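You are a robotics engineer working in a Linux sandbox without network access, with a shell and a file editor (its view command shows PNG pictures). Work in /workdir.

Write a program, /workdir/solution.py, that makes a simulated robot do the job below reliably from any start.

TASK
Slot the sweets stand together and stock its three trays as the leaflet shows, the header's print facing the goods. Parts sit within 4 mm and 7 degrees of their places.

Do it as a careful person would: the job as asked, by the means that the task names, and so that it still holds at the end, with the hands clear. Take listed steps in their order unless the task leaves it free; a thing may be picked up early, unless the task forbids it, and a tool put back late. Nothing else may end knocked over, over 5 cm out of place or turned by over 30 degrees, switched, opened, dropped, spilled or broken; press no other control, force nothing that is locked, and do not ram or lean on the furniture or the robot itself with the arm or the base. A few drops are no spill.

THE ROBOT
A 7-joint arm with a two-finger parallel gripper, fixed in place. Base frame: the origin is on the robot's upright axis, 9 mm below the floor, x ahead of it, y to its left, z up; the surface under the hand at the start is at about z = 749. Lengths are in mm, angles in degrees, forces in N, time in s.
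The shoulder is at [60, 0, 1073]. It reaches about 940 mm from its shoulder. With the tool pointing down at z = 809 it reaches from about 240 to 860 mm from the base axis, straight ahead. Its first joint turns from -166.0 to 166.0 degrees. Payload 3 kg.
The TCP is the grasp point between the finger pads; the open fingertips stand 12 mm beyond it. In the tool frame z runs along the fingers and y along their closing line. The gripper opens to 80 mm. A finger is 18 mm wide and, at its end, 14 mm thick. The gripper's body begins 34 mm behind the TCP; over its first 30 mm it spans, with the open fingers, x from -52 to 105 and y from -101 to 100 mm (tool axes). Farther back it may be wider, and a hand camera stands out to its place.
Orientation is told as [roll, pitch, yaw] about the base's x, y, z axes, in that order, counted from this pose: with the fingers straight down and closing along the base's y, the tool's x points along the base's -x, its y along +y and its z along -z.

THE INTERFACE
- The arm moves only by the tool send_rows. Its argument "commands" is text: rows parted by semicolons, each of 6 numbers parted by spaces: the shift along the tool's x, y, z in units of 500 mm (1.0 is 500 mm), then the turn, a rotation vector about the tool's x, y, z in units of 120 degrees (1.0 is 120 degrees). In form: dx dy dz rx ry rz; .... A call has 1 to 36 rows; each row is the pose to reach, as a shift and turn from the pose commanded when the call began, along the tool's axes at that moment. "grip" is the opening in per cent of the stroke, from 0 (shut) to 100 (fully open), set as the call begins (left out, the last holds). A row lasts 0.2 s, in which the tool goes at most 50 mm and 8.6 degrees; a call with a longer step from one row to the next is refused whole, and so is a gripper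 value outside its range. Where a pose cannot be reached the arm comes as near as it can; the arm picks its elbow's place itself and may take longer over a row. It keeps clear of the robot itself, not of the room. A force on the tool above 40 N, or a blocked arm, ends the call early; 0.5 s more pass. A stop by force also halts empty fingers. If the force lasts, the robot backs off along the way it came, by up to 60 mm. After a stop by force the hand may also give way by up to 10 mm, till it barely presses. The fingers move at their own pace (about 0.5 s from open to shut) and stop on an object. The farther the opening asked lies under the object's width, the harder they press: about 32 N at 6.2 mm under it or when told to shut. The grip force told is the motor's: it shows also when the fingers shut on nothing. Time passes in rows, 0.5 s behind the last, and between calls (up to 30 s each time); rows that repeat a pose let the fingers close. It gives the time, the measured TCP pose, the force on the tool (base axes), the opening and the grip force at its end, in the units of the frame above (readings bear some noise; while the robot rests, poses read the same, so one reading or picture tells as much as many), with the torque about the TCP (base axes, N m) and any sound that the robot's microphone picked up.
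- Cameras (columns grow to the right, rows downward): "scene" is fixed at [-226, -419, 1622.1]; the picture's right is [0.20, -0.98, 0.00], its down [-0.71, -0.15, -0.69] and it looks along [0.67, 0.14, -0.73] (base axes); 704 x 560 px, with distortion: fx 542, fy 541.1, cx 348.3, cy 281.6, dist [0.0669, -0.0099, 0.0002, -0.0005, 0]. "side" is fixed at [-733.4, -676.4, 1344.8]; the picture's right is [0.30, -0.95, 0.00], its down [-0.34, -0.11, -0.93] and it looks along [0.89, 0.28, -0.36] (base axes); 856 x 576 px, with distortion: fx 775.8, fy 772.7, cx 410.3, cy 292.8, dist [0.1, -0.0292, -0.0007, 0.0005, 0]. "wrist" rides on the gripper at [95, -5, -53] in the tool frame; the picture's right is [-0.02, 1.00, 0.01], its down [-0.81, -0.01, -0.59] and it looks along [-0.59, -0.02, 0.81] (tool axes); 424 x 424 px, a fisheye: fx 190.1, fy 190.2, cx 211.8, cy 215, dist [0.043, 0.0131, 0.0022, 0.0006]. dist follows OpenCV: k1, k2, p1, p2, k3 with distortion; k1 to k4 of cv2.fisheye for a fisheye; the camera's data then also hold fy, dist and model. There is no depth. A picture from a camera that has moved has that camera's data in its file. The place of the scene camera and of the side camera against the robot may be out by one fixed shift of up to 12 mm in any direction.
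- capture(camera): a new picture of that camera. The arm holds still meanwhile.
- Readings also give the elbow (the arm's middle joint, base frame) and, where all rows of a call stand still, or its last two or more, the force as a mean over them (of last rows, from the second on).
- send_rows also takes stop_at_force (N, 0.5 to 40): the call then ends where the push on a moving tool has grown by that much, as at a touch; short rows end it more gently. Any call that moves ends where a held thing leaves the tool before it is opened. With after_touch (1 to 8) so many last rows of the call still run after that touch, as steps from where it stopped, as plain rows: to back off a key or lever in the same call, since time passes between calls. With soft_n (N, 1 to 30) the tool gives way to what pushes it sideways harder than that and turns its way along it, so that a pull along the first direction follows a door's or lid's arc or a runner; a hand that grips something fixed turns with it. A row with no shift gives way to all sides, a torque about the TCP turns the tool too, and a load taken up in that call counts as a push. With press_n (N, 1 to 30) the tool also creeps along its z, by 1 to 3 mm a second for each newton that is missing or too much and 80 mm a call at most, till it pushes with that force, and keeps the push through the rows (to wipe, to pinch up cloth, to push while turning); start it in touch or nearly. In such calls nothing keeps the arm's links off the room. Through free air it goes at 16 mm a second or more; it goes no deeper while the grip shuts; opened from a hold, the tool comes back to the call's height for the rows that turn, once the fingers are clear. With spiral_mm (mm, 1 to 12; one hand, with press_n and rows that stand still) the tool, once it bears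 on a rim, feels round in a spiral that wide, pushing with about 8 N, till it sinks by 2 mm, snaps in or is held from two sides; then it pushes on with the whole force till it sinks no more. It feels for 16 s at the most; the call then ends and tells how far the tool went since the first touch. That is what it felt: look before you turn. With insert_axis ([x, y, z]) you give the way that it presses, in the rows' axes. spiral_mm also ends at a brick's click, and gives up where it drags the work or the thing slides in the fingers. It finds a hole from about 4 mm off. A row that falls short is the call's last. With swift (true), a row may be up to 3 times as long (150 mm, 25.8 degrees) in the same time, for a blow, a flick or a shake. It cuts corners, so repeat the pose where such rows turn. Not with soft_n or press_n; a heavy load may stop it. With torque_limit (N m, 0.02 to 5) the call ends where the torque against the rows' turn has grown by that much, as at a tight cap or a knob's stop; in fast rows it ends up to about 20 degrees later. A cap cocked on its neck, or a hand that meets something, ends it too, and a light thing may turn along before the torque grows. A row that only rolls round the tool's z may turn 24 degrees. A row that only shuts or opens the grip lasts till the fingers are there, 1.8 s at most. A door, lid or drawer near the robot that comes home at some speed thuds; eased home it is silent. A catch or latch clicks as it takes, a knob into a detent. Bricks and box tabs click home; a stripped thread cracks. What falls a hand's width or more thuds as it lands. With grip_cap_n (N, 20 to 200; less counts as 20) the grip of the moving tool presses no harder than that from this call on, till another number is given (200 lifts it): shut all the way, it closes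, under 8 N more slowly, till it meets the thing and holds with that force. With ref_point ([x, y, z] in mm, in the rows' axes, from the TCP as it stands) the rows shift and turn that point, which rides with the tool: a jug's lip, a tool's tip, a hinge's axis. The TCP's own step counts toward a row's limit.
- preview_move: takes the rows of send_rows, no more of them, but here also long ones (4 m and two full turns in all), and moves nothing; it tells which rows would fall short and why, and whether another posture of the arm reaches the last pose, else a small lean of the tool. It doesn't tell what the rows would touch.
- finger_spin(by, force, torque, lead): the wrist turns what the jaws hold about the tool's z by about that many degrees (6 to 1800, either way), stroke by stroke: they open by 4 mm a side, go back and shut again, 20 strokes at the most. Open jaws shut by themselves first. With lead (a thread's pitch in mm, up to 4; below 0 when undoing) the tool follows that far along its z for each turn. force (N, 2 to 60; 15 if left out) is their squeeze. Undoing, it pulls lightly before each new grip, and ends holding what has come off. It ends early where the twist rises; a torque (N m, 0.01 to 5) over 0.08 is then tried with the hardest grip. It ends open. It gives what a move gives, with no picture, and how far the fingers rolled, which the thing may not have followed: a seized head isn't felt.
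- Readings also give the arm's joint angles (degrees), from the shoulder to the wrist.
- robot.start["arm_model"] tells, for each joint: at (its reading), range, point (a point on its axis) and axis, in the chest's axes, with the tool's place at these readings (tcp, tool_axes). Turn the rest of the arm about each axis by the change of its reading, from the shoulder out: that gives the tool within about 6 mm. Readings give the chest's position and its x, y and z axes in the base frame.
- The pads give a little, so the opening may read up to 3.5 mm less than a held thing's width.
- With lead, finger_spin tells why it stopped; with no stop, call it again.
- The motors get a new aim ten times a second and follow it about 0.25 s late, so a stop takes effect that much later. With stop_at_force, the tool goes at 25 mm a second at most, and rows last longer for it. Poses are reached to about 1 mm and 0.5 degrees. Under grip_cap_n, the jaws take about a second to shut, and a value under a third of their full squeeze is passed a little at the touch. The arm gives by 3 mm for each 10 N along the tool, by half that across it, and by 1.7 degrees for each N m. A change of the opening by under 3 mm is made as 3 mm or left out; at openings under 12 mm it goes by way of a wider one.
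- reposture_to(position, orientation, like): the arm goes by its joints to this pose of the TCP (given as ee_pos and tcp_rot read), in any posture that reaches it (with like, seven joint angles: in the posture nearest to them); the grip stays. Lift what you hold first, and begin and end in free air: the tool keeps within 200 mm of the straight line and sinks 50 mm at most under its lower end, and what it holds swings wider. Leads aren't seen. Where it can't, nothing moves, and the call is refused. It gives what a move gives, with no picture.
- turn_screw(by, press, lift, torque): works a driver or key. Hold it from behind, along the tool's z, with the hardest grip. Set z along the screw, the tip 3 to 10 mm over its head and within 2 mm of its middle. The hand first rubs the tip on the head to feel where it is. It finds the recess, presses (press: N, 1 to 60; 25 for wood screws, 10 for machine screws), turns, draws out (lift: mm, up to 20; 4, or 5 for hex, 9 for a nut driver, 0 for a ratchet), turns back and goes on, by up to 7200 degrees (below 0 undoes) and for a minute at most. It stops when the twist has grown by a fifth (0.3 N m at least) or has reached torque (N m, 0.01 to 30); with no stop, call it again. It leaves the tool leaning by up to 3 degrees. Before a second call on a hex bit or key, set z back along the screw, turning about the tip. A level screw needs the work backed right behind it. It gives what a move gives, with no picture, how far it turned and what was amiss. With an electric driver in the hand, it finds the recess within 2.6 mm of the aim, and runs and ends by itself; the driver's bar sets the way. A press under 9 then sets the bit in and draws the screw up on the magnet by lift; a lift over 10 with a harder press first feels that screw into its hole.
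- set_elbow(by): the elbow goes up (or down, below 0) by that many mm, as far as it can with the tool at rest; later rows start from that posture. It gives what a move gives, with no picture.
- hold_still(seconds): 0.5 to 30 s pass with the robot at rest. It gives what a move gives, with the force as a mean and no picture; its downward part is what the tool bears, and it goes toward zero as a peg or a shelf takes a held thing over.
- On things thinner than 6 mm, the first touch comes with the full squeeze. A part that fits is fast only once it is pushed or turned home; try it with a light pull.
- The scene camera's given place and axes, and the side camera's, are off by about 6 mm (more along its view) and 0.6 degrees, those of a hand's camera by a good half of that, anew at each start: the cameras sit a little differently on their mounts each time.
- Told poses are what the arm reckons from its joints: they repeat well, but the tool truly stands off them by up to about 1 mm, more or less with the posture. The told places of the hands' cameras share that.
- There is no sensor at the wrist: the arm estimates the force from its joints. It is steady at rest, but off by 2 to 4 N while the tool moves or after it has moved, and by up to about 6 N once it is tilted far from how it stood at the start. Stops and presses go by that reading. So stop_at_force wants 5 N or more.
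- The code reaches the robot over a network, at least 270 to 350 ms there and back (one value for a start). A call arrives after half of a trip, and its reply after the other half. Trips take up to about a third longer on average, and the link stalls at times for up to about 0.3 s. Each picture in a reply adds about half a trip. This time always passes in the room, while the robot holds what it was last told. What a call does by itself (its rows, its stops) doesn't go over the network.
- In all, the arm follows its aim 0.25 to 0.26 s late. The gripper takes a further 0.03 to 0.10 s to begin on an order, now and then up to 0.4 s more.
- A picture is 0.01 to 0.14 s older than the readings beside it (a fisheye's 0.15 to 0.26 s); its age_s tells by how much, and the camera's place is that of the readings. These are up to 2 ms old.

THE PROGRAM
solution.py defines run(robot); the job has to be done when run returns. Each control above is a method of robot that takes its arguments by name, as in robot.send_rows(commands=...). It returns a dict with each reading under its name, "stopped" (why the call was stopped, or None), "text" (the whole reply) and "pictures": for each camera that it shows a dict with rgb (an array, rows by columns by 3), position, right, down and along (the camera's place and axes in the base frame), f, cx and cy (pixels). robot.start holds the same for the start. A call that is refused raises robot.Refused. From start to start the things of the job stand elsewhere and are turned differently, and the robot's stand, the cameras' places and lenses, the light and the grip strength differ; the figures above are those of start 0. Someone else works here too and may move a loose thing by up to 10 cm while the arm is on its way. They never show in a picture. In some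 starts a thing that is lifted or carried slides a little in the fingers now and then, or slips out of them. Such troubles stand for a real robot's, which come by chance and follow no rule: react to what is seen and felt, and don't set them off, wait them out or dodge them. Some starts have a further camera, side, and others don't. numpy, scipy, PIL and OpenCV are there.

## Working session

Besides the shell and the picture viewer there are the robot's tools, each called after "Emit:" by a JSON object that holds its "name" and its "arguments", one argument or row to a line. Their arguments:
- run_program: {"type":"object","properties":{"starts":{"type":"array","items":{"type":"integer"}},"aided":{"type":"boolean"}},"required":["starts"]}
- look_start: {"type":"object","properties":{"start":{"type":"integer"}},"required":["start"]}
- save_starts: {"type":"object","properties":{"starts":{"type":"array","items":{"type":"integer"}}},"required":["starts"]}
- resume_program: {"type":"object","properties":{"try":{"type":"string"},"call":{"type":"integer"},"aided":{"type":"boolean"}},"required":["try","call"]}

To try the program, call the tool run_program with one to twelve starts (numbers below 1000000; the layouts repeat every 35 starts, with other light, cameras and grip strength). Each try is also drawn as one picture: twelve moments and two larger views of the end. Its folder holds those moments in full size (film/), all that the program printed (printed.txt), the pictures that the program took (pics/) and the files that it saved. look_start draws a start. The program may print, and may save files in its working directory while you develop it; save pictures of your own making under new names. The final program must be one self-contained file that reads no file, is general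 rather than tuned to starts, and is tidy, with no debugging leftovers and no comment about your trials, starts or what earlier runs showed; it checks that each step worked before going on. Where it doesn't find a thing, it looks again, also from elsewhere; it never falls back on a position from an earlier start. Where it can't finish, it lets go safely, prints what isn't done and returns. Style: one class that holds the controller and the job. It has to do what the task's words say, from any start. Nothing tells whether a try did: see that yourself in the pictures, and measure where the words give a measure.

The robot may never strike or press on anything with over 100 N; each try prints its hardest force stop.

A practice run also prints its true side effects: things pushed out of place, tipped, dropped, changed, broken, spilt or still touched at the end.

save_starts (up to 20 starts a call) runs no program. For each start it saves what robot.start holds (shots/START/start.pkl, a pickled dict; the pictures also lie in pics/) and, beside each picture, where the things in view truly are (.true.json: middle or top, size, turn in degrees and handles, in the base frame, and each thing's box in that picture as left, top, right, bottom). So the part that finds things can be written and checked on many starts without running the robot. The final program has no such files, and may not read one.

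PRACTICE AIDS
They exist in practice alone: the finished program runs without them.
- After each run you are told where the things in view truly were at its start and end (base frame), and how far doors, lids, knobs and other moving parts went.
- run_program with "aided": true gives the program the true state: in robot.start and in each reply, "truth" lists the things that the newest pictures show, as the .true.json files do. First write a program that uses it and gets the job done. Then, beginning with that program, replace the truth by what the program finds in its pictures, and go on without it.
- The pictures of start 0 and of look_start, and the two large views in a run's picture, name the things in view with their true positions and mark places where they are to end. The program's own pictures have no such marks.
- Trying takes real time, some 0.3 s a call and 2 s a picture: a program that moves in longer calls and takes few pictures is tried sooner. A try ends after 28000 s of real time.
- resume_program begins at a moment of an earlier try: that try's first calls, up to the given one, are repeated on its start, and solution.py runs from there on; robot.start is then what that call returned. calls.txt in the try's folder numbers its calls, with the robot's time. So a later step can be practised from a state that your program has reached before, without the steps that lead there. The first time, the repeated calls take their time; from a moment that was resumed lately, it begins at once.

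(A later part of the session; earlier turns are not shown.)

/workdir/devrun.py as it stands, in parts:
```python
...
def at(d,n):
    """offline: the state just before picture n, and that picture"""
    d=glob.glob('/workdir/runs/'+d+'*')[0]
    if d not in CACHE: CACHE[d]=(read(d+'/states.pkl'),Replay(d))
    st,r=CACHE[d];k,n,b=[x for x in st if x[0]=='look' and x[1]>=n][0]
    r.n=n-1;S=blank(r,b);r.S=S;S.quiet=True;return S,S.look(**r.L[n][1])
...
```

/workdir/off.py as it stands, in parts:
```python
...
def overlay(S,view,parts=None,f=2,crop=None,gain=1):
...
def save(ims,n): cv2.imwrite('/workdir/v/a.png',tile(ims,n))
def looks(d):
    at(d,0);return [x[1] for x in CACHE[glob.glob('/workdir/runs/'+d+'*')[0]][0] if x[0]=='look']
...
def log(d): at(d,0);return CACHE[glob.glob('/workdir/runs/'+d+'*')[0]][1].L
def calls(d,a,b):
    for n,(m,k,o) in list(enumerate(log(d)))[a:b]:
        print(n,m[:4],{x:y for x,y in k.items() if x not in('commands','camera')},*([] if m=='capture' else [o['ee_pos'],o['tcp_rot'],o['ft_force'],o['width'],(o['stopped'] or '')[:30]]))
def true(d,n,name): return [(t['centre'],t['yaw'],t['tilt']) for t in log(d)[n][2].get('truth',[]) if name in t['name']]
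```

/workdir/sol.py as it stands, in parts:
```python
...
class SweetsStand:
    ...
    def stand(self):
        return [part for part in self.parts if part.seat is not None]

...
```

```bash
cd /workdir && sed -n 250,480p src/f_handle.py; cat build.sh off.py rep.sh stub_full.py devrun.py
```

```text
        self.fit_stand(views)
        self.fit([[self.base]], views, ON_TABLE, (3, 2, 2))
        self.check_seats(self.stand()[1:], views)
        for part in self.stand():
            if part.shape is HEADER and self.print_side(views, part) < -0.3:
                part.pose, part.seat = part.pose @ turn(180 * Z), None

    def straighten(self):
        """The boards have play in the base, so the stand may lean. Draws it upright by its header."""
        for header in 2 * [part for part in self.stand() if part.shape is HEADER]:
            lean, seat = (inv(self.base.pose) @ header.pose)[1, 3], header.seat
            if seat is not None and abs(lean) > 1.8 and (plan := self.plan(header, header.pose)):
                print("   leant", round(lean, 1))
                self.pick(plan)
                header.seat = seat
                self.slide(self.stepped(about(self.base.pose, shift(y=-lean)) @ self.tool), step=1, stop_at_force=15)
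                self.release(plan.opening)
                self.inspect()

    def set_down(self, plan):
        """Puts the held part on the table."""
        def over(height):
            return shift(z=plan.rise + height) @ plan.goal @ plan.twin @ inv(self.held.pose) @ self.tool

        self.travel(over(20))
        self.sight_held(self.look())
        self.slide(over(15), over(-3), step=2, stop_at_force=8)
        self.release(plan.release)
        plan.part.pose = plan.goal @ plan.twin

    def free_spots(self, part):
        """Upright poses on the table with room round them, well away from the leaflet, from the
        stand and from all that lies behind the stand."""
        def ground(parts):
            return np.vstack([carried(self.sized(p.pose), skin(p.shape.boxes, 15)) - self.shoulder for p in parts])[:, :2]

        grid = np.array([radius * turn(bearing * Z)[:2, 0]
                         for radius in range(380, 720, 20) for bearing in range(-120, 120, 2)])
        grid = grid[self.area.find_simplex(self.shoulder[:2] + grid) >= 0]
        tall = np.vstack([factor * ground([self.base, self.leaflet]) for factor in (1, 1.3, 1.6)])
        room = np.minimum(cKDTree(ground(p for p in self.parts if p is not part)).query(grid)[0],
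                          cKDTree(tall).query(grid)[0] - 80).clip(None, part.shape.size.max() / 2 + 90)
        grid += self.shoulder[:2]
        order = np.argsort(norm(grid - part.pose[:2, 3], axis=1) / 30 - room)
        return [shift(*grid[k], self.table) @ turn(yaw * Z) for k in order[:12:4] for yaw in range(0, 180, 30)]

    def move_aside(self, part, goal=None):
        """Stands a part on a free spot, and on one from which it can be taken to its goal, if given.
        What lies so that the hand cannot stand it up is first laid down another way round."""
        spots = self.free_spots(part) if self.plan(part, part.pose) else []
        stages = [(spot, goal) for spot in spots]
        if not upright(part.pose):
            fall = max((pose @ turn(a * Z) for pose, _ in falls(part.shape) for a in (0, 180)),
                       key=lambda pose: pose[2, :3] @ part.pose[2, :3])
            stages += [(spot @ turn(a * Z) @ self.scaled(fall), spot @ turn(heading(fall[:2, 1]) * Z - 90 * Z))
                       for spot in spots for a in (0, 180)]
        for spot, after in stages:
            if (after is None or self.plan(part, after, spot)) and (plan := self.plan(part, spot)):
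                self.pick(plan)
                self.set_down(plan)
                return True
        return False

    def effort(self, group, change):
        """What it would cost to put up the stand if the rack were moved."""
        known, total = self.parts, 0
        moved = [new_part(part.name, change @ part.pose) for part in group]
        self.parts = [part for part in known if part not in group] + moved
        for name, seat in self.open_frame():
            plans = [] if name in LOOSE or total > HOPELESS else self.plans(name, seat)
            total += 0 if name in LOOSE else plans[0].cost if plans else HOPELESS
            self.parts.remove(plans[0].part if plans else self.spare(name)[0])
            self.parts.append(new_part(name, self.base.pose @ seat, seat))
        self.parts = known
        return total

    def draw_rack(self):
        """Draws the rack by one of its parts, if a part in it is hard to reach. It stays near its place."""
        group = self.group_of(self.rack)
        centre = shift(*self.rack_place[:3, 3])
        inward = heading(self.shoulder - centre[:3, 3])
        plans = [plan for part in group[1:] if (plan := self.plan(part, part.pose))]
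        bound, best = self.effort(group, np.eye(4)) - 22, None
        print("   effort", round(bound + 22))
        for (pull, aside), angle in itertools.product(
                [(0, 0), (20, 0), (38, 0), (38, 45), (38, -45)], (0, -11, 11, -22, 22)):
            change = (shift(*pull * turn((inward + aside) * Z)[:3, 0]) @ about(centre, turn(angle * Z))
                      @ self.rack_place @ inv(self.rack.pose))
            cost = pull / 8 + abs(angle) / 4
            if plans and cost + 20 < bound and not any(
                    self.clash(new_part(part.name, change @ part.pose), other, -8)
                    for part in group for other in self.parts if other not in group):
                cost += self.effort(group, change)
                if cost < bound:
                    bound, best = cost, change
        if best is not None:
            print("   draw", amount(inv(centre) @ best @ centre).round(), round(bound))
            plan = min(plans, key=lambda plan: plan.cost)
            self.pick(plan)
            poses = [best @ part.pose for part in group]
            self.feel(shift(z=2) @ best @ self.tool)
            self.release(plan.opening)
            for part, pose in zip(group, poses):
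                part.pose = pose
            self.take_stock(self.rack.pose[:3, 3])
        return best is not None

    # --------------------------------------------------------------------------------- the job

    def list_steps(self):
        """The leaflet's steps; each has the names and seats of the parts that it adds."""
        self.steps = [[("side board", self.offset(0, y, SLOT_FLOOR)) for y in SIDES[::-1]]]
        self.steps += [[(tier.tray, self.offset(tier.x, 0, SLOT_FLOOR + tier.z))] for tier in TIERS]
        self.steps += [[("header", self.offset(POST, 0, SLOT_FLOOR + 130))]]
        self.steps += [[(name, self.offset(tier.x, y, SLOT_FLOOR + tier.z + POCKET_FLOOR))
                        for name, y in zip(stock, tier.pockets)] for tier, stock in zip(TIERS, self.stock)]

    def open_steps(self):
        steps = [[(name, seat) for name, seat in step if not any(part.seat is seat for part in self.parts)]
                 for step in self.steps]
        return [step for step in steps if step]

    def open_frame(self):
        """The open seats of the stand's own parts."""
        return [(name, seat) for step in self.open_steps() for name, seat in step if name not in GOODS]

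    def spare(self, name):
        return [part for part in self.parts if part.name == name and part.seat is None]

    def plans(self, name, seat):
        """The ways to fill a seat, the best first."""
        plans = [plan for part in self.spare(name) if (plan := self.plan(part, self.base.pose @ seat))]
        return sorted(plans, key=lambda plan: plan.cost)

    def clear_surroundings(self):
        """Moves those goods away that the hand could not get at once the stand is up."""
        coming = [new_part(name, self.base.pose @ seat) for name, seat in self.open_frame()]
        for part in [part for part in self.parts if coming and part.name in GOODS]:
            if part not in self.moved_aside and norm((part.pose - self.base.pose)[:2, 3]) < 400:
                known, self.parts = self.parts, [self.leaflet, *self.stand(), *coming]
                plan = self.plan(part, part.pose)
                self.parts = known
                if (plan is None or plan.cost > 26) and self.move_aside(part):
                    self.moved_aside.append(part)

    def add_part(self, step):
        """Puts in one of the parts of a step, or makes it possible to."""
        for name, seat in step:
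            for plan in self.plans(name, seat)[:1]:
                plan.seat = seat
                self.pick(plan)
                self.slide(shift(z=25) @ self.tool, step=6)
                self.insert(plan)
                return
        for name, seat in step:
            if any(self.move_aside(part, self.base.pose @ seat) for part in self.spare(name) if name in LOOSE):
                return
        if step[0][0] not in LOOSE and self.draw_rack():
            return
        wanted = [part for name, _ in step for part in self.spare(name)]
        beside = [(norm((part.pose - other.pose)[:2, 3]) - other.shape.size[1] / 2, part)
                  for other in wanted for name in set(LOOSE) for part in self.spare(name) if part not in wanted]
        if not any(far < 130 and self.move_aside(part) for far, part in sorted(beside, key=lambda one: one[0])):
            raise Setback(f"cannot get hold of the {step[0][0]}")

    def recover(self):
        """Finds things again after a setback, and puts down what the hand still holds."""
        place = self.tool[:3, 3]
        self.slide(shift(z=25) @ self.tool, step=4)
        self.take_stock(place)
        if self.held and self.task.seat is None:
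            self.set_down(self.task)
        elif self.held and self.held.name in LOOSE and self.task.start[2, 3] < self.table + 3:
            self.put_back()
        elif self.held:
            self.insert(self.task)

    def put_back(self):
        plan = self.task
        plan.goal, plan.release, plan.rise = plan.start @ inv(plan.twin), plan.opening, 0
        self.set_down(plan)

    def advance(self):
        """Does the next piece of the job."""
        if not self.steps:
            self.survey()
        for name in self.missing(SLOTTED):
            raise Setback(f"cannot find the {name}")
        if len(self.group_of(self.rack)) == 4:
            self.draw_rack()
        self.clear_surroundings()
        self.add_part(self.open_steps()[:self.passed_over + 1][-1])

    def build(self):
        """Goes on till all is in its place. When many tries in a row have brought nothing, it passes
        on to the next tray's goods, or gives up if the stand itself is not done."""
        most, tries, work = 0, 0, self.advance
        while (self.open_steps() or not self.steps) and tries < 10:
            try:
                work()
                work = self.advance
            except (Setback, self.robot.Refused) as setback:
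                print(f"Setback: {setback}")
                work = self.recover if self.steps else self.advance
            most, tries = (len(self.stand()), 0) if len(self.stand()) > most else (most, tries + 1)
            if tries == 10 and len(self.open_steps()) > self.passed_over + 1 and not self.open_frame():
                self.passed_over, tries = self.passed_over + 1, 0

    def leave(self):
        """Empties the hand and takes it clear of the work."""
        for work in (lambda: self.held and self.put_back(),
                     lambda: self.held and self.release(self.task.opening),
                     lambda: self.travel(self.rest_pose())):
            with contextlib.suppress(Setback, self.robot.Refused):
                work()

    def run(self):
        try:
            self.build()
        finally:
            self.leave()
            left = [name for step in self.open_steps() for name, _ in step] if self.steps else ["everything"]
            print("Not done: " + ", ".join(left) if left else "The stand is built and stocked.")


def run(robot):
    SweetsStand(robot).run()
cat src/*.py > sol.py
grep -v 'print("   ' sol.py > final.py
python3 -c "import sol,final"
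from devrun import *
from common import tile,truth
def overlay(S,view,parts=None,f=2,crop=None,gain=1):
    im=cv2.resize(np.asarray(view.lens['rgb'])[...,::-1],None,fx=f,fy=f,interpolation=cv2.INTER_CUBIC)
    im=np.clip(im*float(gain),0,255).astype(np.uint8)
    for p in (S.parts if parts is None else parts):
        P,_=S.edges(view,p,S.parts)
        for x,y in np.round((S.pixels(view,P)+.5)*f-.5).astype(int): im[y,x]=(0,255,0) if p is not S.held else (255,255,0)
    if crop: im=im[crop[1]*f:crop[3]*f,crop[0]*f:crop[2]*f].copy()
    cv2.putText(im,str(view.n),(0,15),0,.6,(0,255,255),2)
    return im
def save(ims,n): cv2.imwrite('/workdir/v/a.png',tile(ims,n))
def looks(d):
    at(d,0);return [x[1] for x in CACHE[glob.glob('/workdir/runs/'+d+'*')[0]][0] if x[0]=='look']
def peaks(S,v,part,a,b,w,th=6):
    """edge positions along a line a..b in the part's frame, averaged over +-w"""
    a,b=np.array(a,float),np.array(b,float);n=int(norm(b-a)*20);L=np.linspace(a,b,n);P=L[None]+np.linspace(-1,1,9)[:,None,None]*np.array(w)
    p=sample(v.rgb,S.pixels(v,carried(S.sized(part.pose),P)),cv2.INTER_CUBIC).mean(0)
    from scipy.ndimage import gaussian_filter1d as G;from scipy.signal import find_peaks
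    g=norm(G(p,3,axis=0,order=1),axis=1)*20;k=find_peaks(g,height=th*3,distance=14)[0];ax=abs(b-a).argmax()
    return L[k,ax].round(2).tolist()
def zoom(d,n,f=5,w=55):
    S,v=at(d,n);c=S.pixels(v,S.held.pose[None,:3,3])[0].astype(int).clip(w,424-w)
    return overlay(S,v,f=f,crop=(c[0]-w,c[1]-w,c[0]+w,c[1]+w),gain=1.2)
def why(S,p,pose,sel=lambda w:True,play=6):
    R=S.relief(1,p);how=HANDLING[p.shape]
    for w in how.holds:
        for a in list(how.twins)[:2]:
            if not sel(w): continue
            T=pose@turn(a*Z)@S.offset(*w.place)@w.pose;P=S.bulk(T,max(12.5,w.width*S.scale+play))
            c,r=(P[:,:2]+ROOM+.5).astype(int).T;o=R.heights[r,c]-P[:,2]+S.table+1;k=o.argmax()
            print('     ',a,show(w.pose@FINGERS_DOWN)[2:],'strain %.1f'%S.strain(T),S.stance(T).round()[[0,3,4,5]],'lift %.1f'%o[k],carried(inv(T),P[k]).round())
def track(d,names=('board','tray')):
    """changes of the true places during an aided run"""
    L=read(glob.glob('/workdir/runs/'+d+'*')[0]+'/log.pkl');seen=set()
    for n,(m,k,o) in enumerate(L):
        for t in o.get('truth') or []:
            key=(t['name'],tuple(t['centre']),t['yaw'],t['tilt'],tuple(t['foot_top_z']))
            if key not in seen and any(x in t['name'] for x in names):
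                seen.add(key)
                if n>30: print(n,*key)
def log(d): at(d,0);return CACHE[glob.glob('/workdir/runs/'+d+'*')[0]][1].L
def calls(d,a,b):
    for n,(m,k,o) in list(enumerate(log(d)))[a:b]:
        print(n,m[:4],{x:y for x,y in k.items() if x not in('commands','camera')},*([] if m=='capture' else [o['ee_pos'],o['tcp_rot'],o['ft_force'],o['width'],(o['stopped'] or '')[:30]]))
def true(d,n,name): return [(t['centre'],t['yaw'],t['tilt']) for t in log(d)[n][2].get('truth',[]) if name in t['name']]
# brief report of a batch
for d in runs/$1_start*; do echo "## $d steps $(grep -c '^== ' $d/out.txt) misses $(grep -c 'gate.*False' $d/out.txt) $(grep -E "= END|Not done|stocked" $d/out.txt)"
grep -E "Setback|GONE|FOUND .*\[.+\]|ends|leant|ASIDE|draw|Error|Refused|sound|reach$2" $d/out.txt | cut -c1-170 | uniq -c | head -${3:-14}; done
import sys; sys.path.insert(0,'/workdir')
from devrun import *
def run(robot):
    S=begin(robot)
    sys.stdout=open('out.txt','w',buffering=1)
    try:
        S.run();S.mark('END')
    except Exception: print('FAILED',traceback.format_exc()[-900:])
"""dev harness: logs the calls, traces the fits, keeps checkpoints"""
import sys,pickle,time,traceback,copy,glob,os
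sys.path.insert(0,'/workdir')
import numpy as np,cv2,sol
np.set_printoptions(suppress=True)
from sol import *
import warnings;warnings.filterwarnings('ignore',message='Gimbal')
def show(T): return np.r_[T[:3,3],Rotation.from_matrix(T[:3,:3]).as_euler('xyz',degrees=True)].round(1).tolist()
def strip(r):
    r=dict(r)
    if r.get('pictures'): r['pictures']={k:{**v,'rgb':cv2.imencode('.png',np.asarray(v['rgb']))[1]} for k,v in r['pictures'].items()}
    return r
def dress(r):
    r=dict(r)
    if r.get('pictures'): r['pictures']={k:{**v,'rgb':cv2.imdecode(v['rgb'],1)} for k,v in r['pictures'].items()}
    return r
class Log:
    def __init__(s,r): s.r=r;s.start=r.start;s.Refused=r.Refused;s.f=open('log.pkl','wb');s.n=0;pickle.dump(('start',{},strip(r.start)),s.f)
    def __getattr__(s,m):
        def call(**k):
            o=getattr(s.r,m)(**k);s.n+=1;pickle.dump((m,k,strip(o)),s.f);s.f.flush()
            if m not in('capture','set_elbow') and (o['stopped'] and k.get('stop_at_force')!=10 or 'out of reach' in o['text'] or 'sound' in o['text'] or 'spiral_mm' in k):
                print('  !%d'%s.n,o['ft_force'],[l.replace('the force on the tool changed by as much as was asked','F').split('; the commanded')[0] for l in o['text'].split('\n') if l.split(':')[0] not in KNOWN])
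            return o
        return call
KNOWN={'t','ee_pos','tcp_rot','ft_force','ft_torque','width','finger_force','joint angles','elbow','chest position','chest axes',"joints allow a turn about the tool's z of"}
def read(f):
    L=[];f=open(f,'rb')
    try:
        while 1:L.append(pickle.load(f))
    except (EOFError,pickle.UnpicklingError): return L
class End(BaseException):pass
class Replay:
    class Refused(Exception):pass
    def __init__(s,d,n=0): s.L=read(d+'/log.pkl');s.start=dress(s.L[0][2]);s.n=n
    def __getattr__(s,m):
        def call(**k):
            s.n+=1
            if s.n>=len(s.L): raise End
            if m=='capture':
                while s.L[s.n][0]!=m: s.S.reading=s.L[s.n][2];s.n+=1
            elif s.L[s.n][0]=='capture': s.n-=1;return s.S.reading
            return dress(s.L[s.n][2])
        return call
ALL=dict(SHAPES,base=BASE,rack=RACK,leaflet=LEAFLET)
class P(pickle.Pickler):
    def persistent_id(s,o):
        for k,v in ALL.items():
            if o is v: return k
        for k,v in enumerate(TIERS):
            if o is v: return k
class U(pickle.Unpickler):
    def persistent_load(s,k): return TIERS[k] if isinstance(k,int) else ALL[k]
import io
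def freeze(o): b=io.BytesIO();P(b).dump(o);return b.getvalue()
def thaw(b): return U(io.BytesIO(b)).load()
class Dev(SweetsStand):
    quiet=True;store=None
    def state(s): return freeze({k:({a:b for a,b in v.items() if a!='pictures'} if k=='reading' else v) for k,v in s.__dict__.items() if k not in('robot','store')})
    def look(s,*a,**k):
        v=super().look(*a,**k);v.n=s.robot.n
        if s.store: pickle.dump(('look',v.n,s.state()),s.store);s.store.flush()
        return v
    def mark(s,name):
        print('== %s @%d t=%.0f cpu=%.0f'%(name,s.robot.n,s.reading['t'],time.process_time()))
        if s.store: pickle.dump(('mark',s.robot.n,s.state()),s.store);s.store.flush()
    def survey(s):
        super().survey();s.quiet=False;s.mark('surveyed')
    def add_part(s,step):
        s.mark(step[0][0]);super().add_part(step)
    def pick(s,p):
        T=p.part.pose@p.hold
        print('   plan',p.part.name,'cost %.1f open %d/%d rise %.1f'%(p.cost,p.opening-p.width,p.release-p.width,p.rise),show(p.hold@FINGERS_DOWN),s.stance(T).round().tolist());super().pick(p)
    def sight_held(s,v):
        g=s.grip;super().sight_held(v)
        if s.grip is not g: print('   SLID',v.n,amount(s.grip@inv(g)).round(1).tolist())
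    def move_aside(s,p,*a):
        o=super().move_aside(p,*a);print('ASIDE',p.name,o);return o
    def unwind(s): print('UNWIND',s.reading['joint angles']);super().unwind()
    def strays(s,*a):
        g=super().strays(*a)
        if g: print('GONE',[(x[0].name,x[0].pose[:2,3].round().tolist()) for x in g],s.robot.n)
        return g
    def find_loose(s,*a):
        n=len(s.parts);o=super().find_loose(*a)
        if s.area: print('FOUND',o,[(p.name,show(p.pose)) for p in s.parts[n:]])
        return o
    def fit(s,groups,views,*a,**k):
        old=[g[0].pose for g in groups];q=super().fit(groups,views,*a,**k)
        if not s.quiet and sys._getframe(1).f_code.co_name in('fit_stand','sight','pick') and (min(q)<.7 or norm((old[0]-groups[0][0].pose)[:3,3])>1.5):
            print('   fit',sys._getframe(1).f_code.co_name,[v.n for v in views][-3:],'; '.join('%s q%.2f %s'%(g[0].name,x,amount(inv(o)@g[0].pose).round(1).tolist()) for g,o,x in zip(groups,old,q)))
        return q
def blank(robot,st):
    S=Dev.__new__(Dev);S.__init__(Record(start=pickle.load(open('/workdir/shots/0/start.pkl','rb'))));S.__dict__.update(thaw(st));S.robot=robot
    if S.rack and S.rack_place is None: S.rack_place=S.rack.pose
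    return S
def at(d,n):
    """offline: the state just before picture n, and that picture"""
    d=glob.glob('/workdir/runs/'+d+'*')[0]
    if d not in CACHE: CACHE[d]=(read(d+'/states.pkl'),Replay(d))
    st,r=CACHE[d];k,n,b=[x for x in st if x[0]=='look' and x[1]>=n][0]
    r.n=n-1;S=blank(r,b);r.S=S;S.quiet=True;return S,S.look(**r.L[n][1])
CACHE={}
def begin(robot,resume=None):
    r=Log(robot)
    if resume:
        S=blank(r,[x for x in read('/workdir/runs/%s/states.pkl'%resume[0]) if x[0]=='mark' and x[1]==resume[1]][0][2])
        if 'ee_pos' in robot.start: S.reading=robot.start
    else: S=Dev(r)
    S.store=open('states.pkl','wb');return S
```

```bash
cd /workdir && grep -n "" runs/030_start213/out.txt | sed -n '1,400p' | cut -c1-200 | grep -v "gate \[" | head -150
```

```text
1:   sheet 0.88
2:   print -0.46 0.0
3:== surveyed @41 t=115 cpu=41
4:   effort 28
5:== side board @41 t=115 cpu=45
6:   plan side board cost 12.7 open 12/10 rise 0.0 [76.3, 0.0, 170.4, 0.0, 0.0, 0.0] [688.0, -5.0, -164.0, -0.0, 0.0, 59.0]
7:   width 5.6 5.9 41.0
9:   off [-3.  -1.3  0.8 -0.4  0.6 -0.2] [0.8, 1.4, 0.4]
10:  !63 [0.9, -0.9, 0.8] ['stopped in row 13: F']
11:   press 2.6 [ 544.  -25. -283.   -0.    0.  167.] [1.2 0.2 8.9] [0.9, -0.9, 0.8]
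12:   sits side board [0.65 0.93] [-0.7  0.3  4.3] [2.  3.4]
13:Setback: the side board does not sit right
14:FOUND True []
15:== side board @82 t=208 cpu=53
16:   plan side board cost 7.6 open 18/10 rise 0.0 [19.8, 0.0, 83.2, 0.0, -20.0, 0.0] [466.0, -23.0, -249.0, 3.0, 16.0, 163.0]
17:   width 5.6 5.9 41.1
19:  !99 [-0.2, -0.2, 1.7] ['stopped in row 5: F']
20:   off [-0.9 -0.9  3.8 -0.4  0.2 -0.3] [-0.2, -0.2, 1.7]
21:   SLID 100 [-0.8, 0.0, -2.0, -0.0, 3.4, 0.1]
22:   ends [ 0.4 11.8]
23:   press 2.6 [ 556.  -26. -283.   -0.    0.  166.] [ 0.5 -0.5 -0.8] [-1.7, 0.4, 9.3]
24:   sits side board [0.97 0.73] [-0.5 -0.1 -0. ] [ 1.2 -0. ]
25:== side board @114 t=278 cpu=58
26:   plan side board cost 10.6 open 18/10 rise 0.0 [19.8, 0.0, 83.2, 0.0, -20.0, 0.0] [629.0, -8.0, -252.0, 18.0, -10.0, 62.0]
27:   width 5.6 5.9 41.3
29:   off [0.3 0.  0.7 0.  0.  0. ] [0.5, -0.6, 1.1]
30:   press 8.9 [ 552.  -51. -285.   -0.    0.  191.] [ 0.6 -0.3  0.5] [-1.9, 1.1, 13.5]
31:   sits side board [1.01 0.86] [-0.5 -0.2 -0. ] [ 1.4 -0. ]
32:   sits side board [0.98 0.84] [-0.3 -0.4  0. ] [ 0.1 -0. ]
33:== white tray @142 t=339 cpu=64
34:   plan white tray cost 9.2 open 18/10 rise 0.0 [-0.0, -49.5, 15.0, 0.0, 0.0, -90.0] [514.0, 8.0, -325.0, -0.0, 0.0, 54.0]
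35:   width 47.2 47.6 40.9
36:   SLID 158 [0.0, -0.1, -0.6, 0.1, -0.1, 0.2]
39:   SLID 164 [-0.0, -0.1, -0.0, 0.1, -2.6, 0.1]
44:  !176 [0.1, 0.6, 0.9] ['stopped in row 8: F']
46:  !179 [-1.1, 1.8, 1.4] ['stopped in row 7: F']
48:  !182 [1.9, 1.3, 0.5] ['stopped in row 8: F']
50:  !185 [0.4, 1.2, -0.4] ['stopped in row 8: F']
52:  !188 [0.5, -0.1, 2.6] ['stopped in row 8: F']
54:  !191 [1.2, 0.0, 1.5] ['stopped in row 7: F']
56:  !194 [0.1, 0.0, 2.7] ['stopped in row 9: F']
58:  !197 [-0.5, 0.5, 1.6] ['stopped in row 8: F']
60:  !200 [-0.3, 1.3, 2.4] ['stopped in row 8: F']
62:  !203 [-1.8, -0.3, 1.7] ['stopped in row 10: F']
64:  !206 [-0.1, 0.4, 2.0] ['stopped in row 8: F']
66:  !209 [0.9, -0.9, 1.5] ['stopped in row 8: F']
68:  !212 [-0.3, -0.7, 0.9] ['stopped in row 8: F']
71:  !218 [-0.6, -1.0, 0.4] ['stopped in row 9: F']
73:  !221 [-1.0, 0.4, 1.6] ['stopped in row 8: F']
75:  !224 [-0.1, -0.3, 1.7] ['stopped in row 8: F']
77:  !227 [0.0, -0.5, 1.3] ['stopped in row 9: F']
79:  !230 [2.6, 0.0, -1.1] ['stopped in row 9: F']
81:Setback: the white tray does not go in
82:GONE [('base', [442.0, -295.0]), ('pistachio pack', [557.0, -449.0]), ('pistachio pack', [272.0, -450.0])] 243
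83:FOUND False []
84:GONE [('base', [442.0, -295.0]), ('rose pack', [572.0, -326.0]), ('lemon pack', [252.0, -393.0]), ('peanut tube', [212.0, -318.0]), ('black tray', [410.0, -26.0]), ('hazelnut tube', [151.0, -284.0]
85:FOUND False []
86:GONE [('base', [442.0, -295.0]), ('rack', [700.0, -123.0]), ('rose pack', [140.0, -658.0]), ('hazelnut tube', [203.0, -505.0]), ('mint pack', [79.0, -543.0]), ('mint pack', [22.0, -620.0]), ('peanu
87:FOUND False []
88:  !283 [0.5, -0.1, -0.8] ['stopped in row 14: F']
89:== white tray @285 t=661 cpu=188
90:   plan white tray cost 4.3 open 18/10 rise 0.0 [0.0, 0.0, 15.0, 0.0, 0.0, -90.0] [487.0, 4.0, -325.0, -0.0, 0.0, 59.0]
91:  !292 [0.7, -1.1, 3.5] ['stopped in row 8: F']
92:  !293 [0.5, -0.5, -0.3] ['stopped in row 3: F']
93:Setback: something is in the way of the white tray
94:   top 0.71 0.62 18
95:   top 0.45 0.46 24
96:UNWIND [-127.4, -4.6, 77.8, 137.2, -20.9, 48.7, 103.6]
97:   top 0.34 0.33 522
98:FOUND False [('brown tray', [635.3, -17.2, 733.2, 0.0, 0.0, 143.6]), ('black tray', [410.4, -26.4, 733.2, 0.0, 0.0, 139.5]), ('rose pack', [570.9, -324.9, 733.2, 0.0, 0.0, 148.0]), ('lemon pack', [
99:GONE [('lemon pack', [261.0, -364.0]), ('pistachio pack', [320.0, -366.0]), ('hazelnut tube', [467.0, -312.0])] 353
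100:FOUND False [('rose pack', [140.0, -657.2, 733.2, 0.0, 0.0, 61.2]), ('pistachio pack', [556.2, -448.2, 733.2, 0.0, 0.0, 84.9]), ('hazelnut tube', [202.3, -505.2, 733.2, 0.0, 0.0, -0.0]), ('mint pa
101:FOUND True [('hazelnut tube', [150.9, -283.6, 733.2, 0.0, 0.0, -0.0])]
102:== white tray @371 t=858 cpu=229
103:   plan white tray cost 9.2 open 18/10 rise 0.0 [-0.0, -49.5, 15.0, 0.0, 0.0, -90.0] [514.0, 8.0, -325.0, -0.0, 0.0, 54.0]
104:   width 47.2 47.6 41.3
109:   SLID 398 [0.0, -0.2, -0.7, 0.0, -2.1, -0.0]
120:  !429 [0.1, 0.0, 0.5] ['stopped in row 8: F']
123:  !435 [0.9, 0.1, -1.2] ['stopped in row 9: F']
126:  !441 [0.2, 0.2, 0.9] ['stopped in row 8: F']
130:  !450 [1.5, 1.4, 0.0] ['stopped in row 9: F']
132:  !453 [1.5, 0.5, -0.8] ['stopped in row 9: F']
134:  !456 [-0.8, -0.1, 3.3] ['stopped in row 9: F']
136:  !459 [0.7, 1.4, 1.3] ['stopped in row 8: F']
138:Setback: the white tray does not go in
139:GONE [('base', [452.0, -293.0]), ('pistachio pack', [556.0, -448.0]), ('pistachio pack', [272.0, -450.0])] 472
140:FOUND False []
141:GONE [('base', [452.0, -293.0]), ('brown tray', [636.0, -17.0]), ('black tray', [410.0, -26.0]), ('rose pack', [573.0, -327.0]), ('peanut tube', [212.0, -318.0]), ('cherry pack', [94.0, -446.0]), 
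142:FOUND False [('rose pack', [-222.2, -275.1, 733.2, 0.0, 0.0, -4.9])]
143:GONE [('base', [452.0, -293.0]), ('rack', [700.0, -123.0]), ('rose pack', [140.0, -658.0]), ('hazelnut tube', [203.0, -505.0]), ('mint pack', [79.0, -543.0]), ('mint pack', [21.0, -620.0]), ('pean
144:FOUND False [('peanut tube', [212.0, -317.5, 733.2, 0.0, 0.0, 0.0])]
145:  !512 [0.6, -0.1, 1.0] ['stopped in row 14: F']
146:== white tray @514 t=1187 cpu=361
147:   plan white tray cost 6.7 open 18/10 rise 0.0 [-0.0, -24.8, 15.0, 0.0, 0.0, -90.0] [501.0, 6.0, -325.0, -0.0, 0.0, 56.0]
148:   width 47.2 47.6 41.1
149:  !525 [0.7, -0.5, -0.9] ['stops so far: 1, the hardest at 62 N', 'stopped in row 2: the force on the tool passed its limit at 62 N (the readings are from after the stop)']
150:Setback: the arm did not get where it should
151:GONE [('base', [452.0, -293.0])] 535
152:FOUND False [('pistachio pack', [272.7, -448.6, 733.2, 0.0, 0.0, 152.2])]
153:GONE [('base', [452.0, -293.0]), ('raisin tube', [216.0, -255.0]), ('peanut tube', [212.0, -317.0])] 553
154:   top 0.59 0.54 9
155:FOUND False [('rose pack', [-241.5, -315.3, 756.8, 89.2, 1.4, 170.2]), ('rose pack', [140.1, -657.4, 733.2, 0.0, 0.0, 61.4])]
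156:GONE [('base', [452.0, -293.0]), ('rack', [700.0, -123.0]), ('pistachio pack', [273.0, -449.0]), ('rose pack', [-241.0, -315.0]), ('rose pack', [140.0, -657.0])] 583
157:FOUND False []
158:   SLID 586 [-0.0, -0.1, -0.7, 0.1, -0.2, 0.1]
159:  !587 [0.0, -0.4, 1.4] ['stops so far: 1, the hardest at 62 N', 'stopped in row 13: F']
160:== white tray @589 t=1410 cpu=499
161:   plan white tray cost 6.7 open 18/10 rise 0.0 [-0.0, -24.8, 15.0, 0.0, 0.0, -90.0] [502.0, 6.0, -325.0, -0.0, 0.0, 56.0]
162:   width 47.2 47.6 41.2
163:  !600 [-0.3, 1.1, 0.8] ['stops so far: 2, the hardest at 62 N', 'stopped in row 2: the force on the tool passed its limit at 40 N (the readings are from after the stop)']
164:Setback: the arm did not get where it should
165:GONE [('base', [452.0, -293.0])] 610
166:FOUND False [('pistachio pack', [272.4, -448.7, 733.2, 0.0, 0.0, 152.5])]
167:GONE [('base', [452.0, -293.0]), ('pistachio pack', [272.0, -449.0])] 628
168:   top 0.6 0.52 9
169:FOUND False [('rose pack', [-244.6, -328.3, 757.0, 89.6, -0.6, 170.0]), ('rose pack', [139.9, -657.3, 733.2, 0.0, 0.0, 61.2])]
170:GONE [('base', [452.0, -293.0]), ('rack', [700.0, -123.0]), ('rose pack', [-245.0, -328.0]), ('rose pack', [140.0, -657.0])] 657
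171:FOUND False []
172:  !661 [1.5, 0.8, -0.4] ['stops so far: 2, the hardest at 62 N', 'stopped in row 13: F']
173:Not done: white tray, black tray, brown tray, header, mint pack, mint pack, lemon pack, cherry pack, cherry pack, hazelnut tube, peanut tube, raisin tube, peanut tube, hazelnut tube, rose pack, pi
174:== END @665 t=1635 cpu=626
```

```bash
cd /workdir && cat > t17.py <<'E'
from off import *
d='030_start213'
calls(d,519,528)
calls(d,594,602)
for n in (521,524,525,526,599,600):
    o=log(d)[n][2]; print(n,o.get('joint angles'),o.get('elbow'))
print(log(d)[525][1]['commands'][:400])
L=looks(d);print([n for n in L if 500<n<540])
ims=[]
for n in (517,529,533,535):
    S,v=at(d,n);ims.append(overlay(S,v,f=2))
    print(n,[(p.name,p.pose[:3,3].round().tolist()) for p in S.stand()])
save(ims,2)
print(true(d,517,'board'),true(d,533,'board'))
E
python3 t17.py
```

```text
519 send {} [558.4, 52.8, 793.1] [-0.2, -0.1, 62.3] [1.0, -0.4, -0.1] 65.2 
520 capt {}
521 send {'stop_at_force': 9} [559.8, 53.1, 749.5] [-0.2, -0.1, 62.3] [1.0, -0.5, 0.5] 65.2 
522 send {'grip': 0.0, 'grip_cap_n': 200} [559.8, 53.1, 749.6] [-0.1, -0.1, 62.3] [1.4, -0.4, -0.9] 47.2 
523 send {} [559.6, 52.6, 774.0] [-0.1, -0.2, 62.3] [0.8, 0.0, -2.3] 47.2 
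524 send {} [526.5, -320.1, 843.2] [0.2, 1.9, 50.8] [0.6, 0.0, -1.3] 47.2 
525 send {} [525.1, -318.6, 820.3] [0.2, 1.9, 50.8] [0.7, -0.5, -0.9] 47.2 stopped in row 2: the force on
526 send {} [525.2, -318.7, 845.1] [0.2, 1.9, 50.8] [1.3, 0.3, -1.4] 47.2 
527 send {} [522.2, -324.0, 985.7] [0.1, 0.1, 55.5] [1.0, 0.1, -1.0] 47.2 
594 send {} [558.9, 52.4, 793.0] [0.0, -0.2, 62.0] [0.4, 0.1, 0.2] 65.2 
595 capt {}
596 send {'stop_at_force': 9} [559.2, 53.2, 749.6] [0.0, -0.3, 62.0] [1.1, 1.1, -0.3] 65.2 
597 send {'grip': 0.0, 'grip_cap_n': 200} [559.1, 53.2, 749.6] [0.0, -0.2, 62.0] [1.0, 0.5, 0.0] 47.2 
598 send {} [558.7, 53.8, 774.2] [0.0, -0.3, 62.0] [0.3, 0.3, -0.5] 47.2 
599 send {} [523.8, -319.4, 845.2] [0.1, 2.1, 50.7] [-0.2, 0.2, -1.8] 47.2 
600 send {} [525.1, -319.4, 819.7] [-0.1, 1.5, 50.8] [-0.3, 1.1, 0.8] 47.2 stopped in row 2: the force on
601 send {} [525.0, -319.0, 844.4] [0.0, 1.6, 50.7] [-0.3, 0.0, -1.2] 47.2 
521 [-1.3, 30.6, 5.7, 133.8, -10.9, 15.7, -48.2] [292.1, 3.0, 1302.9]
524 [-29.8, 23.7, -4.3, 123.7, -0.3, 33.0, -84.3] [232.0, -106.1, 1328.9]
525 [-30.0, 26.4, -4.0, 123.7, -0.1, 30.3, -84.3] [243.0, -111.9, 1319.1]
526 [-29.9, 23.3, -4.2, 124.1, -0.4, 33.1, -84.2] [230.9, -105.0, 1331.1]
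599 [-64.4, 26.7, 29.6, 123.2, -25.8, 36.2, -66.9] [186.1, -168.1, 1322.8]
600 [-62.9, 30.0, 27.5, 122.7, -28.0, 33.3, -65.5] [194.9, -180.1, 1310.0]
-0.001052 0.002329 0.052754 0.001668 0.000000 -0.000050; -0.001052 0.002329 0.052754 0.001668 0.000000 -0.000050
[502, 505, 508, 511, 518, 520, 529, 532, 535, 538]
517 [('base', [452.0, -293.0, 734.0]), ('side board', [529.0, -200.0, 737.0]), ('side board', [376.0, -387.0, 738.0])]
529 [('base', [452.0, -293.0, 734.0]), ('side board', [529.0, -200.0, 737.0]), ('side board', [376.0, -387.0, 738.0])]
533 [('base', [452.0, -293.0, 734.0]), ('side board', [529.0, -200.0, 737.0]), ('side board', [376.0, -387.0, 738.0])]
535 [('base', [452.0, -293.0, 734.0]), ('side board', [529.0, -200.0, 737.0]), ('side board', [376.0, -387.0, 738.0])]
[([374.0, -391.0, 826.0], 52.0, 2), ([525.0, -198.0, 826.0], 52.0, 1)] [([374.0, -391.0, 826.0], 52.0, 2), ([525.0, -198.0, 826.0], 52.0, 1)]
```

View /workdir/v/a.png

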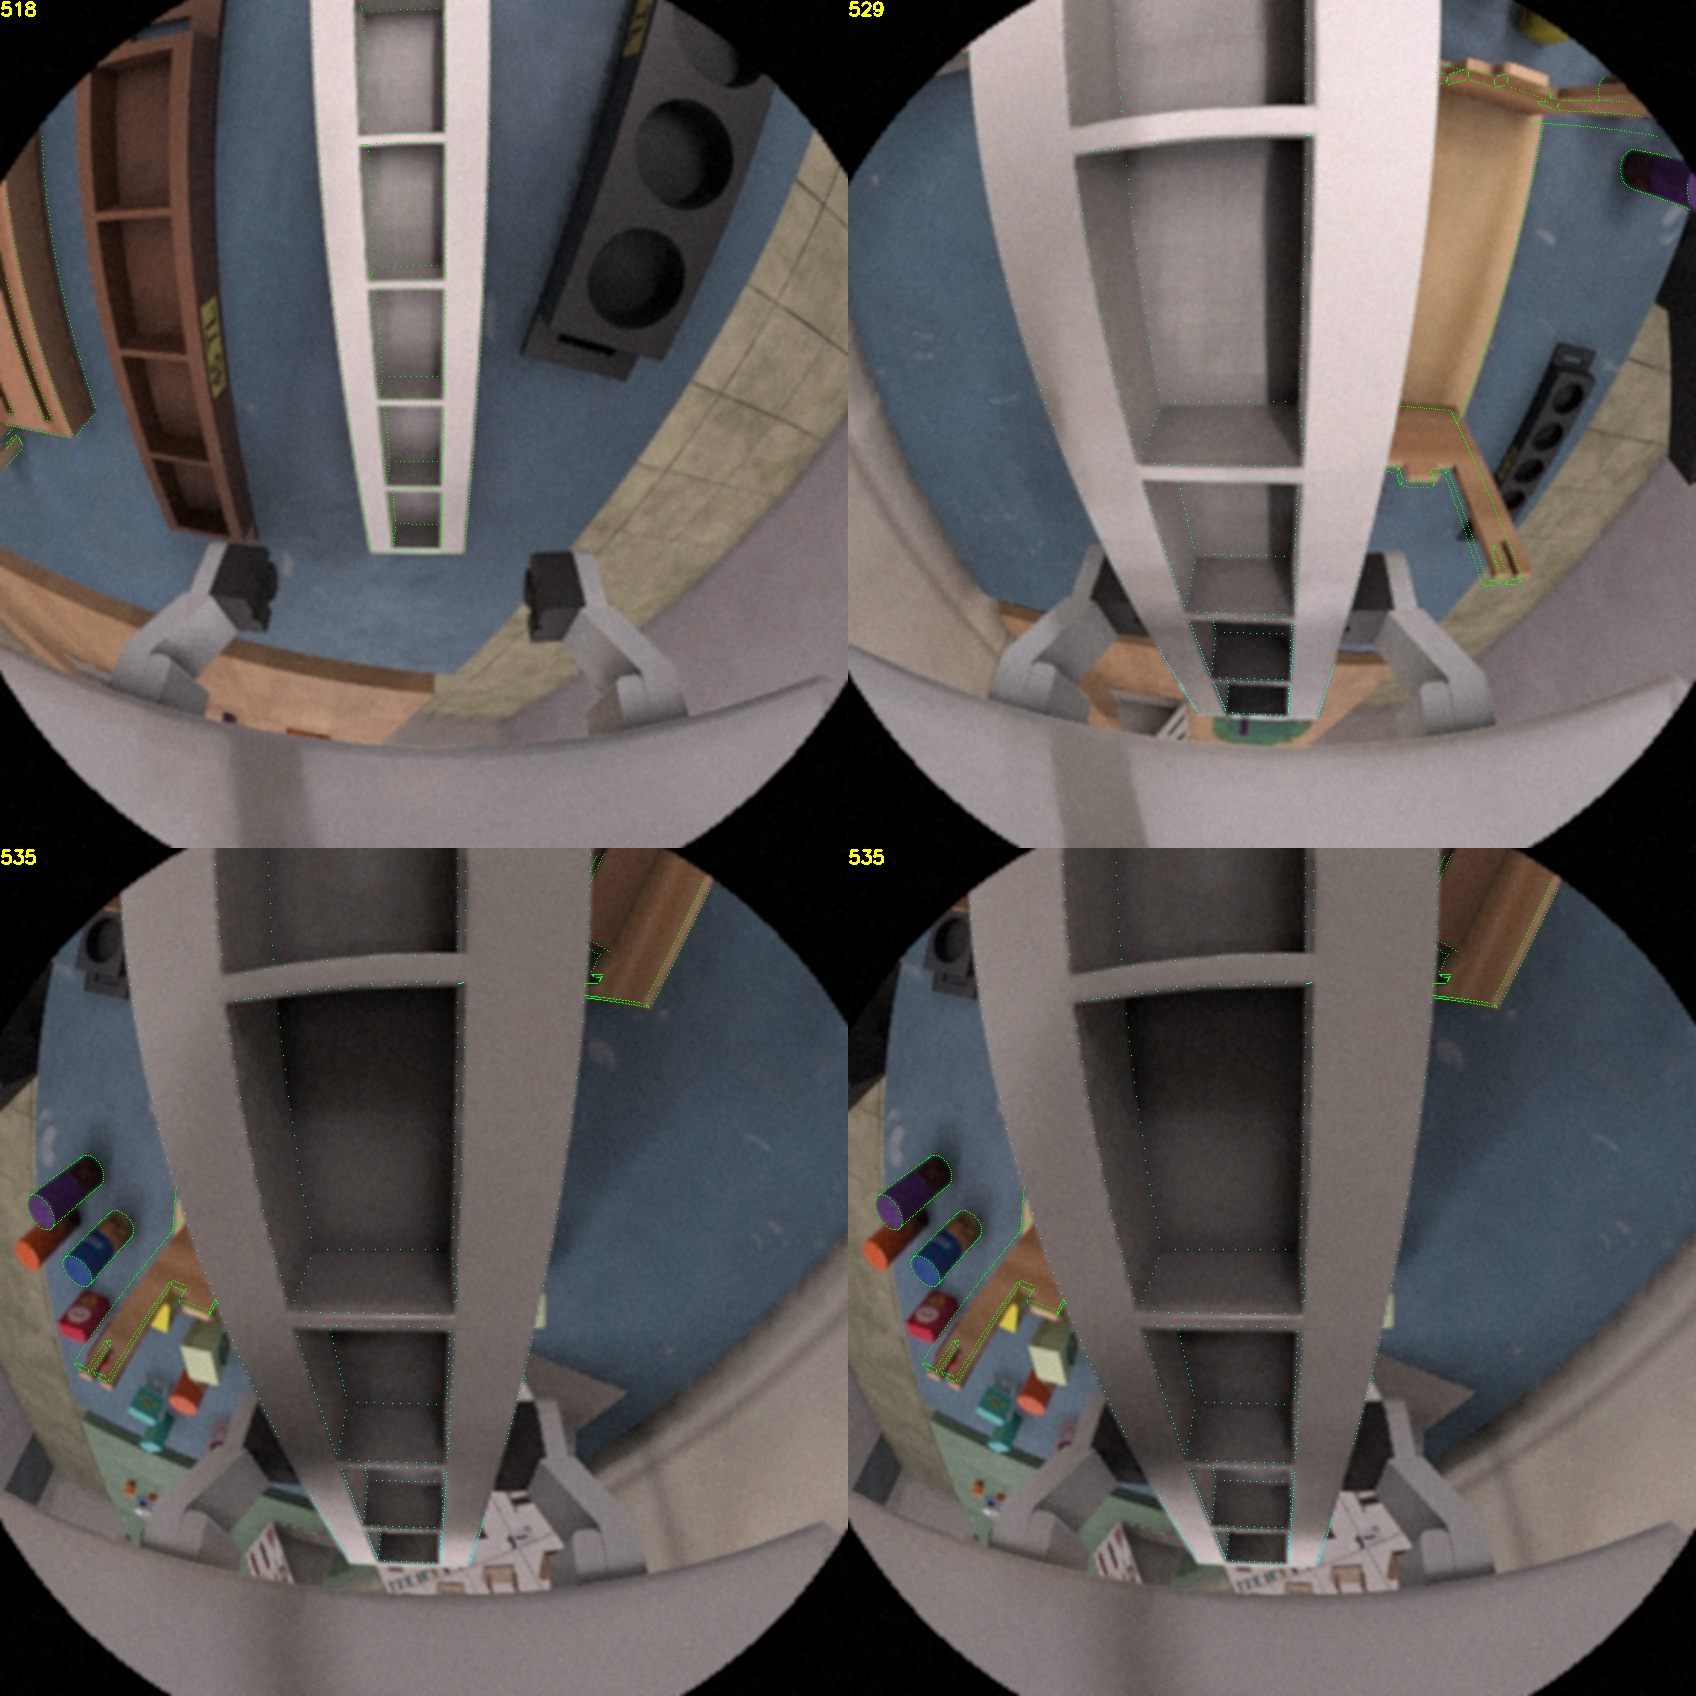

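```bash
cd /workdir && sed -n '33,81p;102,138p' runs/030_start213/out.txt | grep -v '^  !' | cut -c1-150; cat t16.py; cat stub_res.py; cat ed.py
```

```text
== white tray @142 t=339 cpu=64
   plan white tray cost 9.2 open 18/10 rise 0.0 [-0.0, -49.5, 15.0, 0.0, 0.0, -90.0] [514.0, 8.0, -325.0, -0.0, 0.0, 54.0]
   width 47.2 47.6 40.9
   SLID 158 [0.0, -0.1, -0.6, 0.1, -0.1, 0.2]
   gate [122   0] [0. 0.] False [-1.1  0.  -1. ] 7.8
   gate [122   0] [0. 0.] False [-0.2  0.4 -1. ] 5.3
   SLID 164 [-0.0, -0.1, -0.0, 0.1, -2.6, 0.1]
   gate [122   0] [-0.4  0.5] False [-1.2  0.4 -0.8] 8.0
   gate [122   0] [ 0.1 -1.1] True [-0.3 -1.1 -5.5] -1.0
   gate [-122    0] [0. 0.] False [ 0.1 -0.1 -1. ] 2.2
   gate [-122    0] [0. 0.] False [-0.7  0.1 -0.8] 4.8
   gate [-122    0] [-0.4  0.5] False [-0.6  0.7 -0.5] stop
   gate [-122    0] [ 0.1 -1.1] False [-0.3 -1.  -0.1] stop
   gate [-122    0] [0.5 1.1] False [ 0.7  1.3 -0.3] stop
   gate [-122    0] [-1.  -0.3] False [-0.9 -0.2 -0.1] stop
   gate [-122    0] [ 0.9 -1. ] False [ 0.7  0.  -0.2] stop
   gate [-122    0] [-0.3  1.9] False [ 0.   2.4 -0.2] stop
   gate [-122    0] [-0.6 -1.9] False [-1.3 -1.9 -0. ] stop
   gate [-122    0] [1.3 0.8] False [ 2.5  0.8 -1. ] stop
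   gate [-122    0] [-1.4  0.9] False [-2.8  1.   0.1] stop
   gate [-122    0] [ 0.7 -2.3] False [ 0.8 -2.3  0. ] stop
   gate [-122    0] [0.5 2.5] False [-0.7  2.8  0. ] stop
   gate [-122    0] [-1.5 -1.4] False [-1.6 -1.4 -0.4] stop
   gate [-122    0] [ 1.8 -0.6] False [ 2.4 -0.2 -1. ] stop
   gate [-122    0] [-1.1  2.4] False [-1.8  2.5 -0.5] 7.5
   gate [-122    0] [-0.2 -3.1] False [ 0.3 -2.9 -1.2] stop
   gate [-122    0] [1.5 2.1] False [ 0.9  1.8 -0.9] stop
   gate [-122    0] [-2.1  0.1] False [-3.4  0.7 -0.2] stop
   gate [-122    0] [ 1.5 -2.4] False [ 2.8 -2.  -1.9] stop
   gate [-122    0] [-0.1  3.5] False [-1.1  3.2 -0.9] stop
Setback: the white tray does not go in
== white tray @371 t=858 cpu=229
   plan white tray cost 9.2 open 18/10 rise 0.0 [-0.0, -49.5, 15.0, 0.0, 0.0, -90.0] [514.0, 8.0, -325.0, -0.0, 0.0, 54.0]
   width 47.2 47.6 41.3
   gate [122   0] [0. 0.] False [-1.6  0.1 -1.5] 4.9
   gate [122   0] [0. 0.] False [-1.2  0.4 -2.1] 6.3
   gate [122   0] [-0.4  0.5] False [-1.2  1.2 -1.2] 4.9
   gate [122   0] [ 0.1 -1.1] True [ 0.4 -1.2 -4.9] -0.5
   SLID 398 [0.0, -0.2, -0.7, 0.0, -2.1, -0.0]
   gate [-122    0] [0. 0.] False [ 0.3 -0.9 -0.9] 1.8
   gate [-122    0] [0. 0.] False [-0.7 -0.1 -0. ] 1.9
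   gate [-122    0] [-0.4  0.5] False [-0.8  0.2 -0.6] 3.7
   gate [-122    0] [ 0.1 -1.1] False [-0.2 -0.9 -0.2] 2.7
   gate [-122    0] [0.5 1.1] False [ 1.3  0.9 -0.4] 1.4
   gate [-122    0] [-1.  -0.3] False [-1.8 -0.1 -0.7] 4.4
   gate [-122    0] [ 0.9 -1. ] False [ 2.2 -0.5 -1.1] 4.9
   gate [-122    0] [-0.3  1.9] False [ 0.4  2.  -2.2] 5.6
   gate [-122    0] [-0.6 -1.9] False [-1.9 -2.2 -0.2] 6.4
   gate [-122    0] [1.3 0.8] False [ 1.6  1.4 -2.7] 3.7
   gate [-122    0] [-1.4  0.9] False [-2.7  1.2 -1.1] stop
   gate [-122    0] [ 0.7 -2.3] False [ 0.1 -1.7 -2.1] 7.2
   gate [-122    0] [0.5 2.5] False [-0.7  2.5 -0.6] stop
   gate [-122    0] [-1.5 -1.4] False [-2.4 -0.6 -0.3] 7.1
   gate [-122    0] [ 1.8 -0.6] False [ 1.3 -0.7 -2.1] stop
   gate [-122    0] [-1.1  2.4] False [-1.6  2.2 -0.5] 6.6
   gate [-122    0] [-0.2 -3.1] False [-0.5 -3.1 -0.5] 6.2
   gate [-122    0] [1.5 2.1] False [ 1.2  2.4 -0.8] stop
   gate [-122    0] [-2.1  0.1] False [-1.5 -0.1 -0.5] stop
   gate [-122    0] [ 1.5 -2.4] False [ 0.8 -2.2 -0.3] stop
   gate [-122    0] [-0.1  3.5] False [-1.   2.1 -0.6] stop
Setback: the white tray does not go in
from off import *
import re,contextlib,io
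for d in sorted(glob.glob('runs/0[23]*_start*')):
    if d[5:8] not in('022','026','030'): continue
    txt=open(d+'/out.txt').read();st=read(d+'/states.pkl');r=Replay(d)
    sec=[s for s in txt.split('== ') if s.startswith('white tray') and 'gate' in s][0];n=int(re.search('@(\d+)',sec)[1])
    S=blank(r,[x for x in st if x[0]=='mark' and x[1]==n][0][2])
    B=sorted([p for p in S.parts if p.shape is BOARD],key=lambda p:p.seat[1,3])
    lean=[round((tilt(p.pose[:3,2])@S.base.pose[:3,:3])[0],1) for p in B]
    def sp(n):
        T=[t for t in r.L[max(j for j in range(n+1) if r.L[j][0]=='capture')][2]['truth'] if 'board' in t['name']]
        return round(norm(np.subtract(T[0]['centre'],T[1]['centre']))-244*S.scale,1),[t['tilt'] for t in T]
    y0=heading(S.base.pose[:3,0]);Y_=[]
    for k,m,b in st:
        if k=='look' and m>n:
            Q=blank(r,b)
            if Q.held and len(Y_)<4: Y_.append(round(wrapped(heading(Q.base.pose[:3,0])-y0),2));h=Q.task.hold
            if Y_ and not Q.held: break
    print(d[5:],'lean',lean,'true',*sp(n),'after',*sp(m),'misses',len(re.findall(r'\[122 .*False',sec)),len(re.findall(r'\[-122 .*False',sec)),'yaw',Y_[1:],'hold',round(h[1,3]*np.sign(h[1,0])))
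import sys; sys.path.insert(0,'/workdir')
from devrun import *
STEPS=1
CASES=[('026_start33',492),('026_start34',226)]
def run(robot):
    r=robot.start
    def far(c):
        o=read('/workdir/runs/%s/log.pkl'%c[0])[c[1]][2]
        w=lambda r:np.array(r['ee_pos'] if 'ee_pos' in r else r['pictures']['wrist']['position'])
        return norm(w(o)-w(r))
    S=begin(robot,min(CASES,key=far))
    sys.stdout=open('out.txt','w',buffering=1);S.quiet=False
    try:
        for _ in range(STEPS): S.advance()
        if not STEPS: S.run()
        S.mark('END')
    except Exception: print('FAILED',traceback.format_exc()[-900:])
def edit(p,*pairs):
    """(old,new) or ((from,upto),new)"""
    p='/workdir/'+p;s=open(p).read()
    for a,b in pairs:
        if isinstance(a,tuple):
            i=s.index(a[0]);j=s.index(a[1],i) if a[1] else len(s);s=s[:i]+b+s[j:]
        else:
            assert a in s,(p,a);s=s.replace(a,b)
    open(p,'w').write(s)
```

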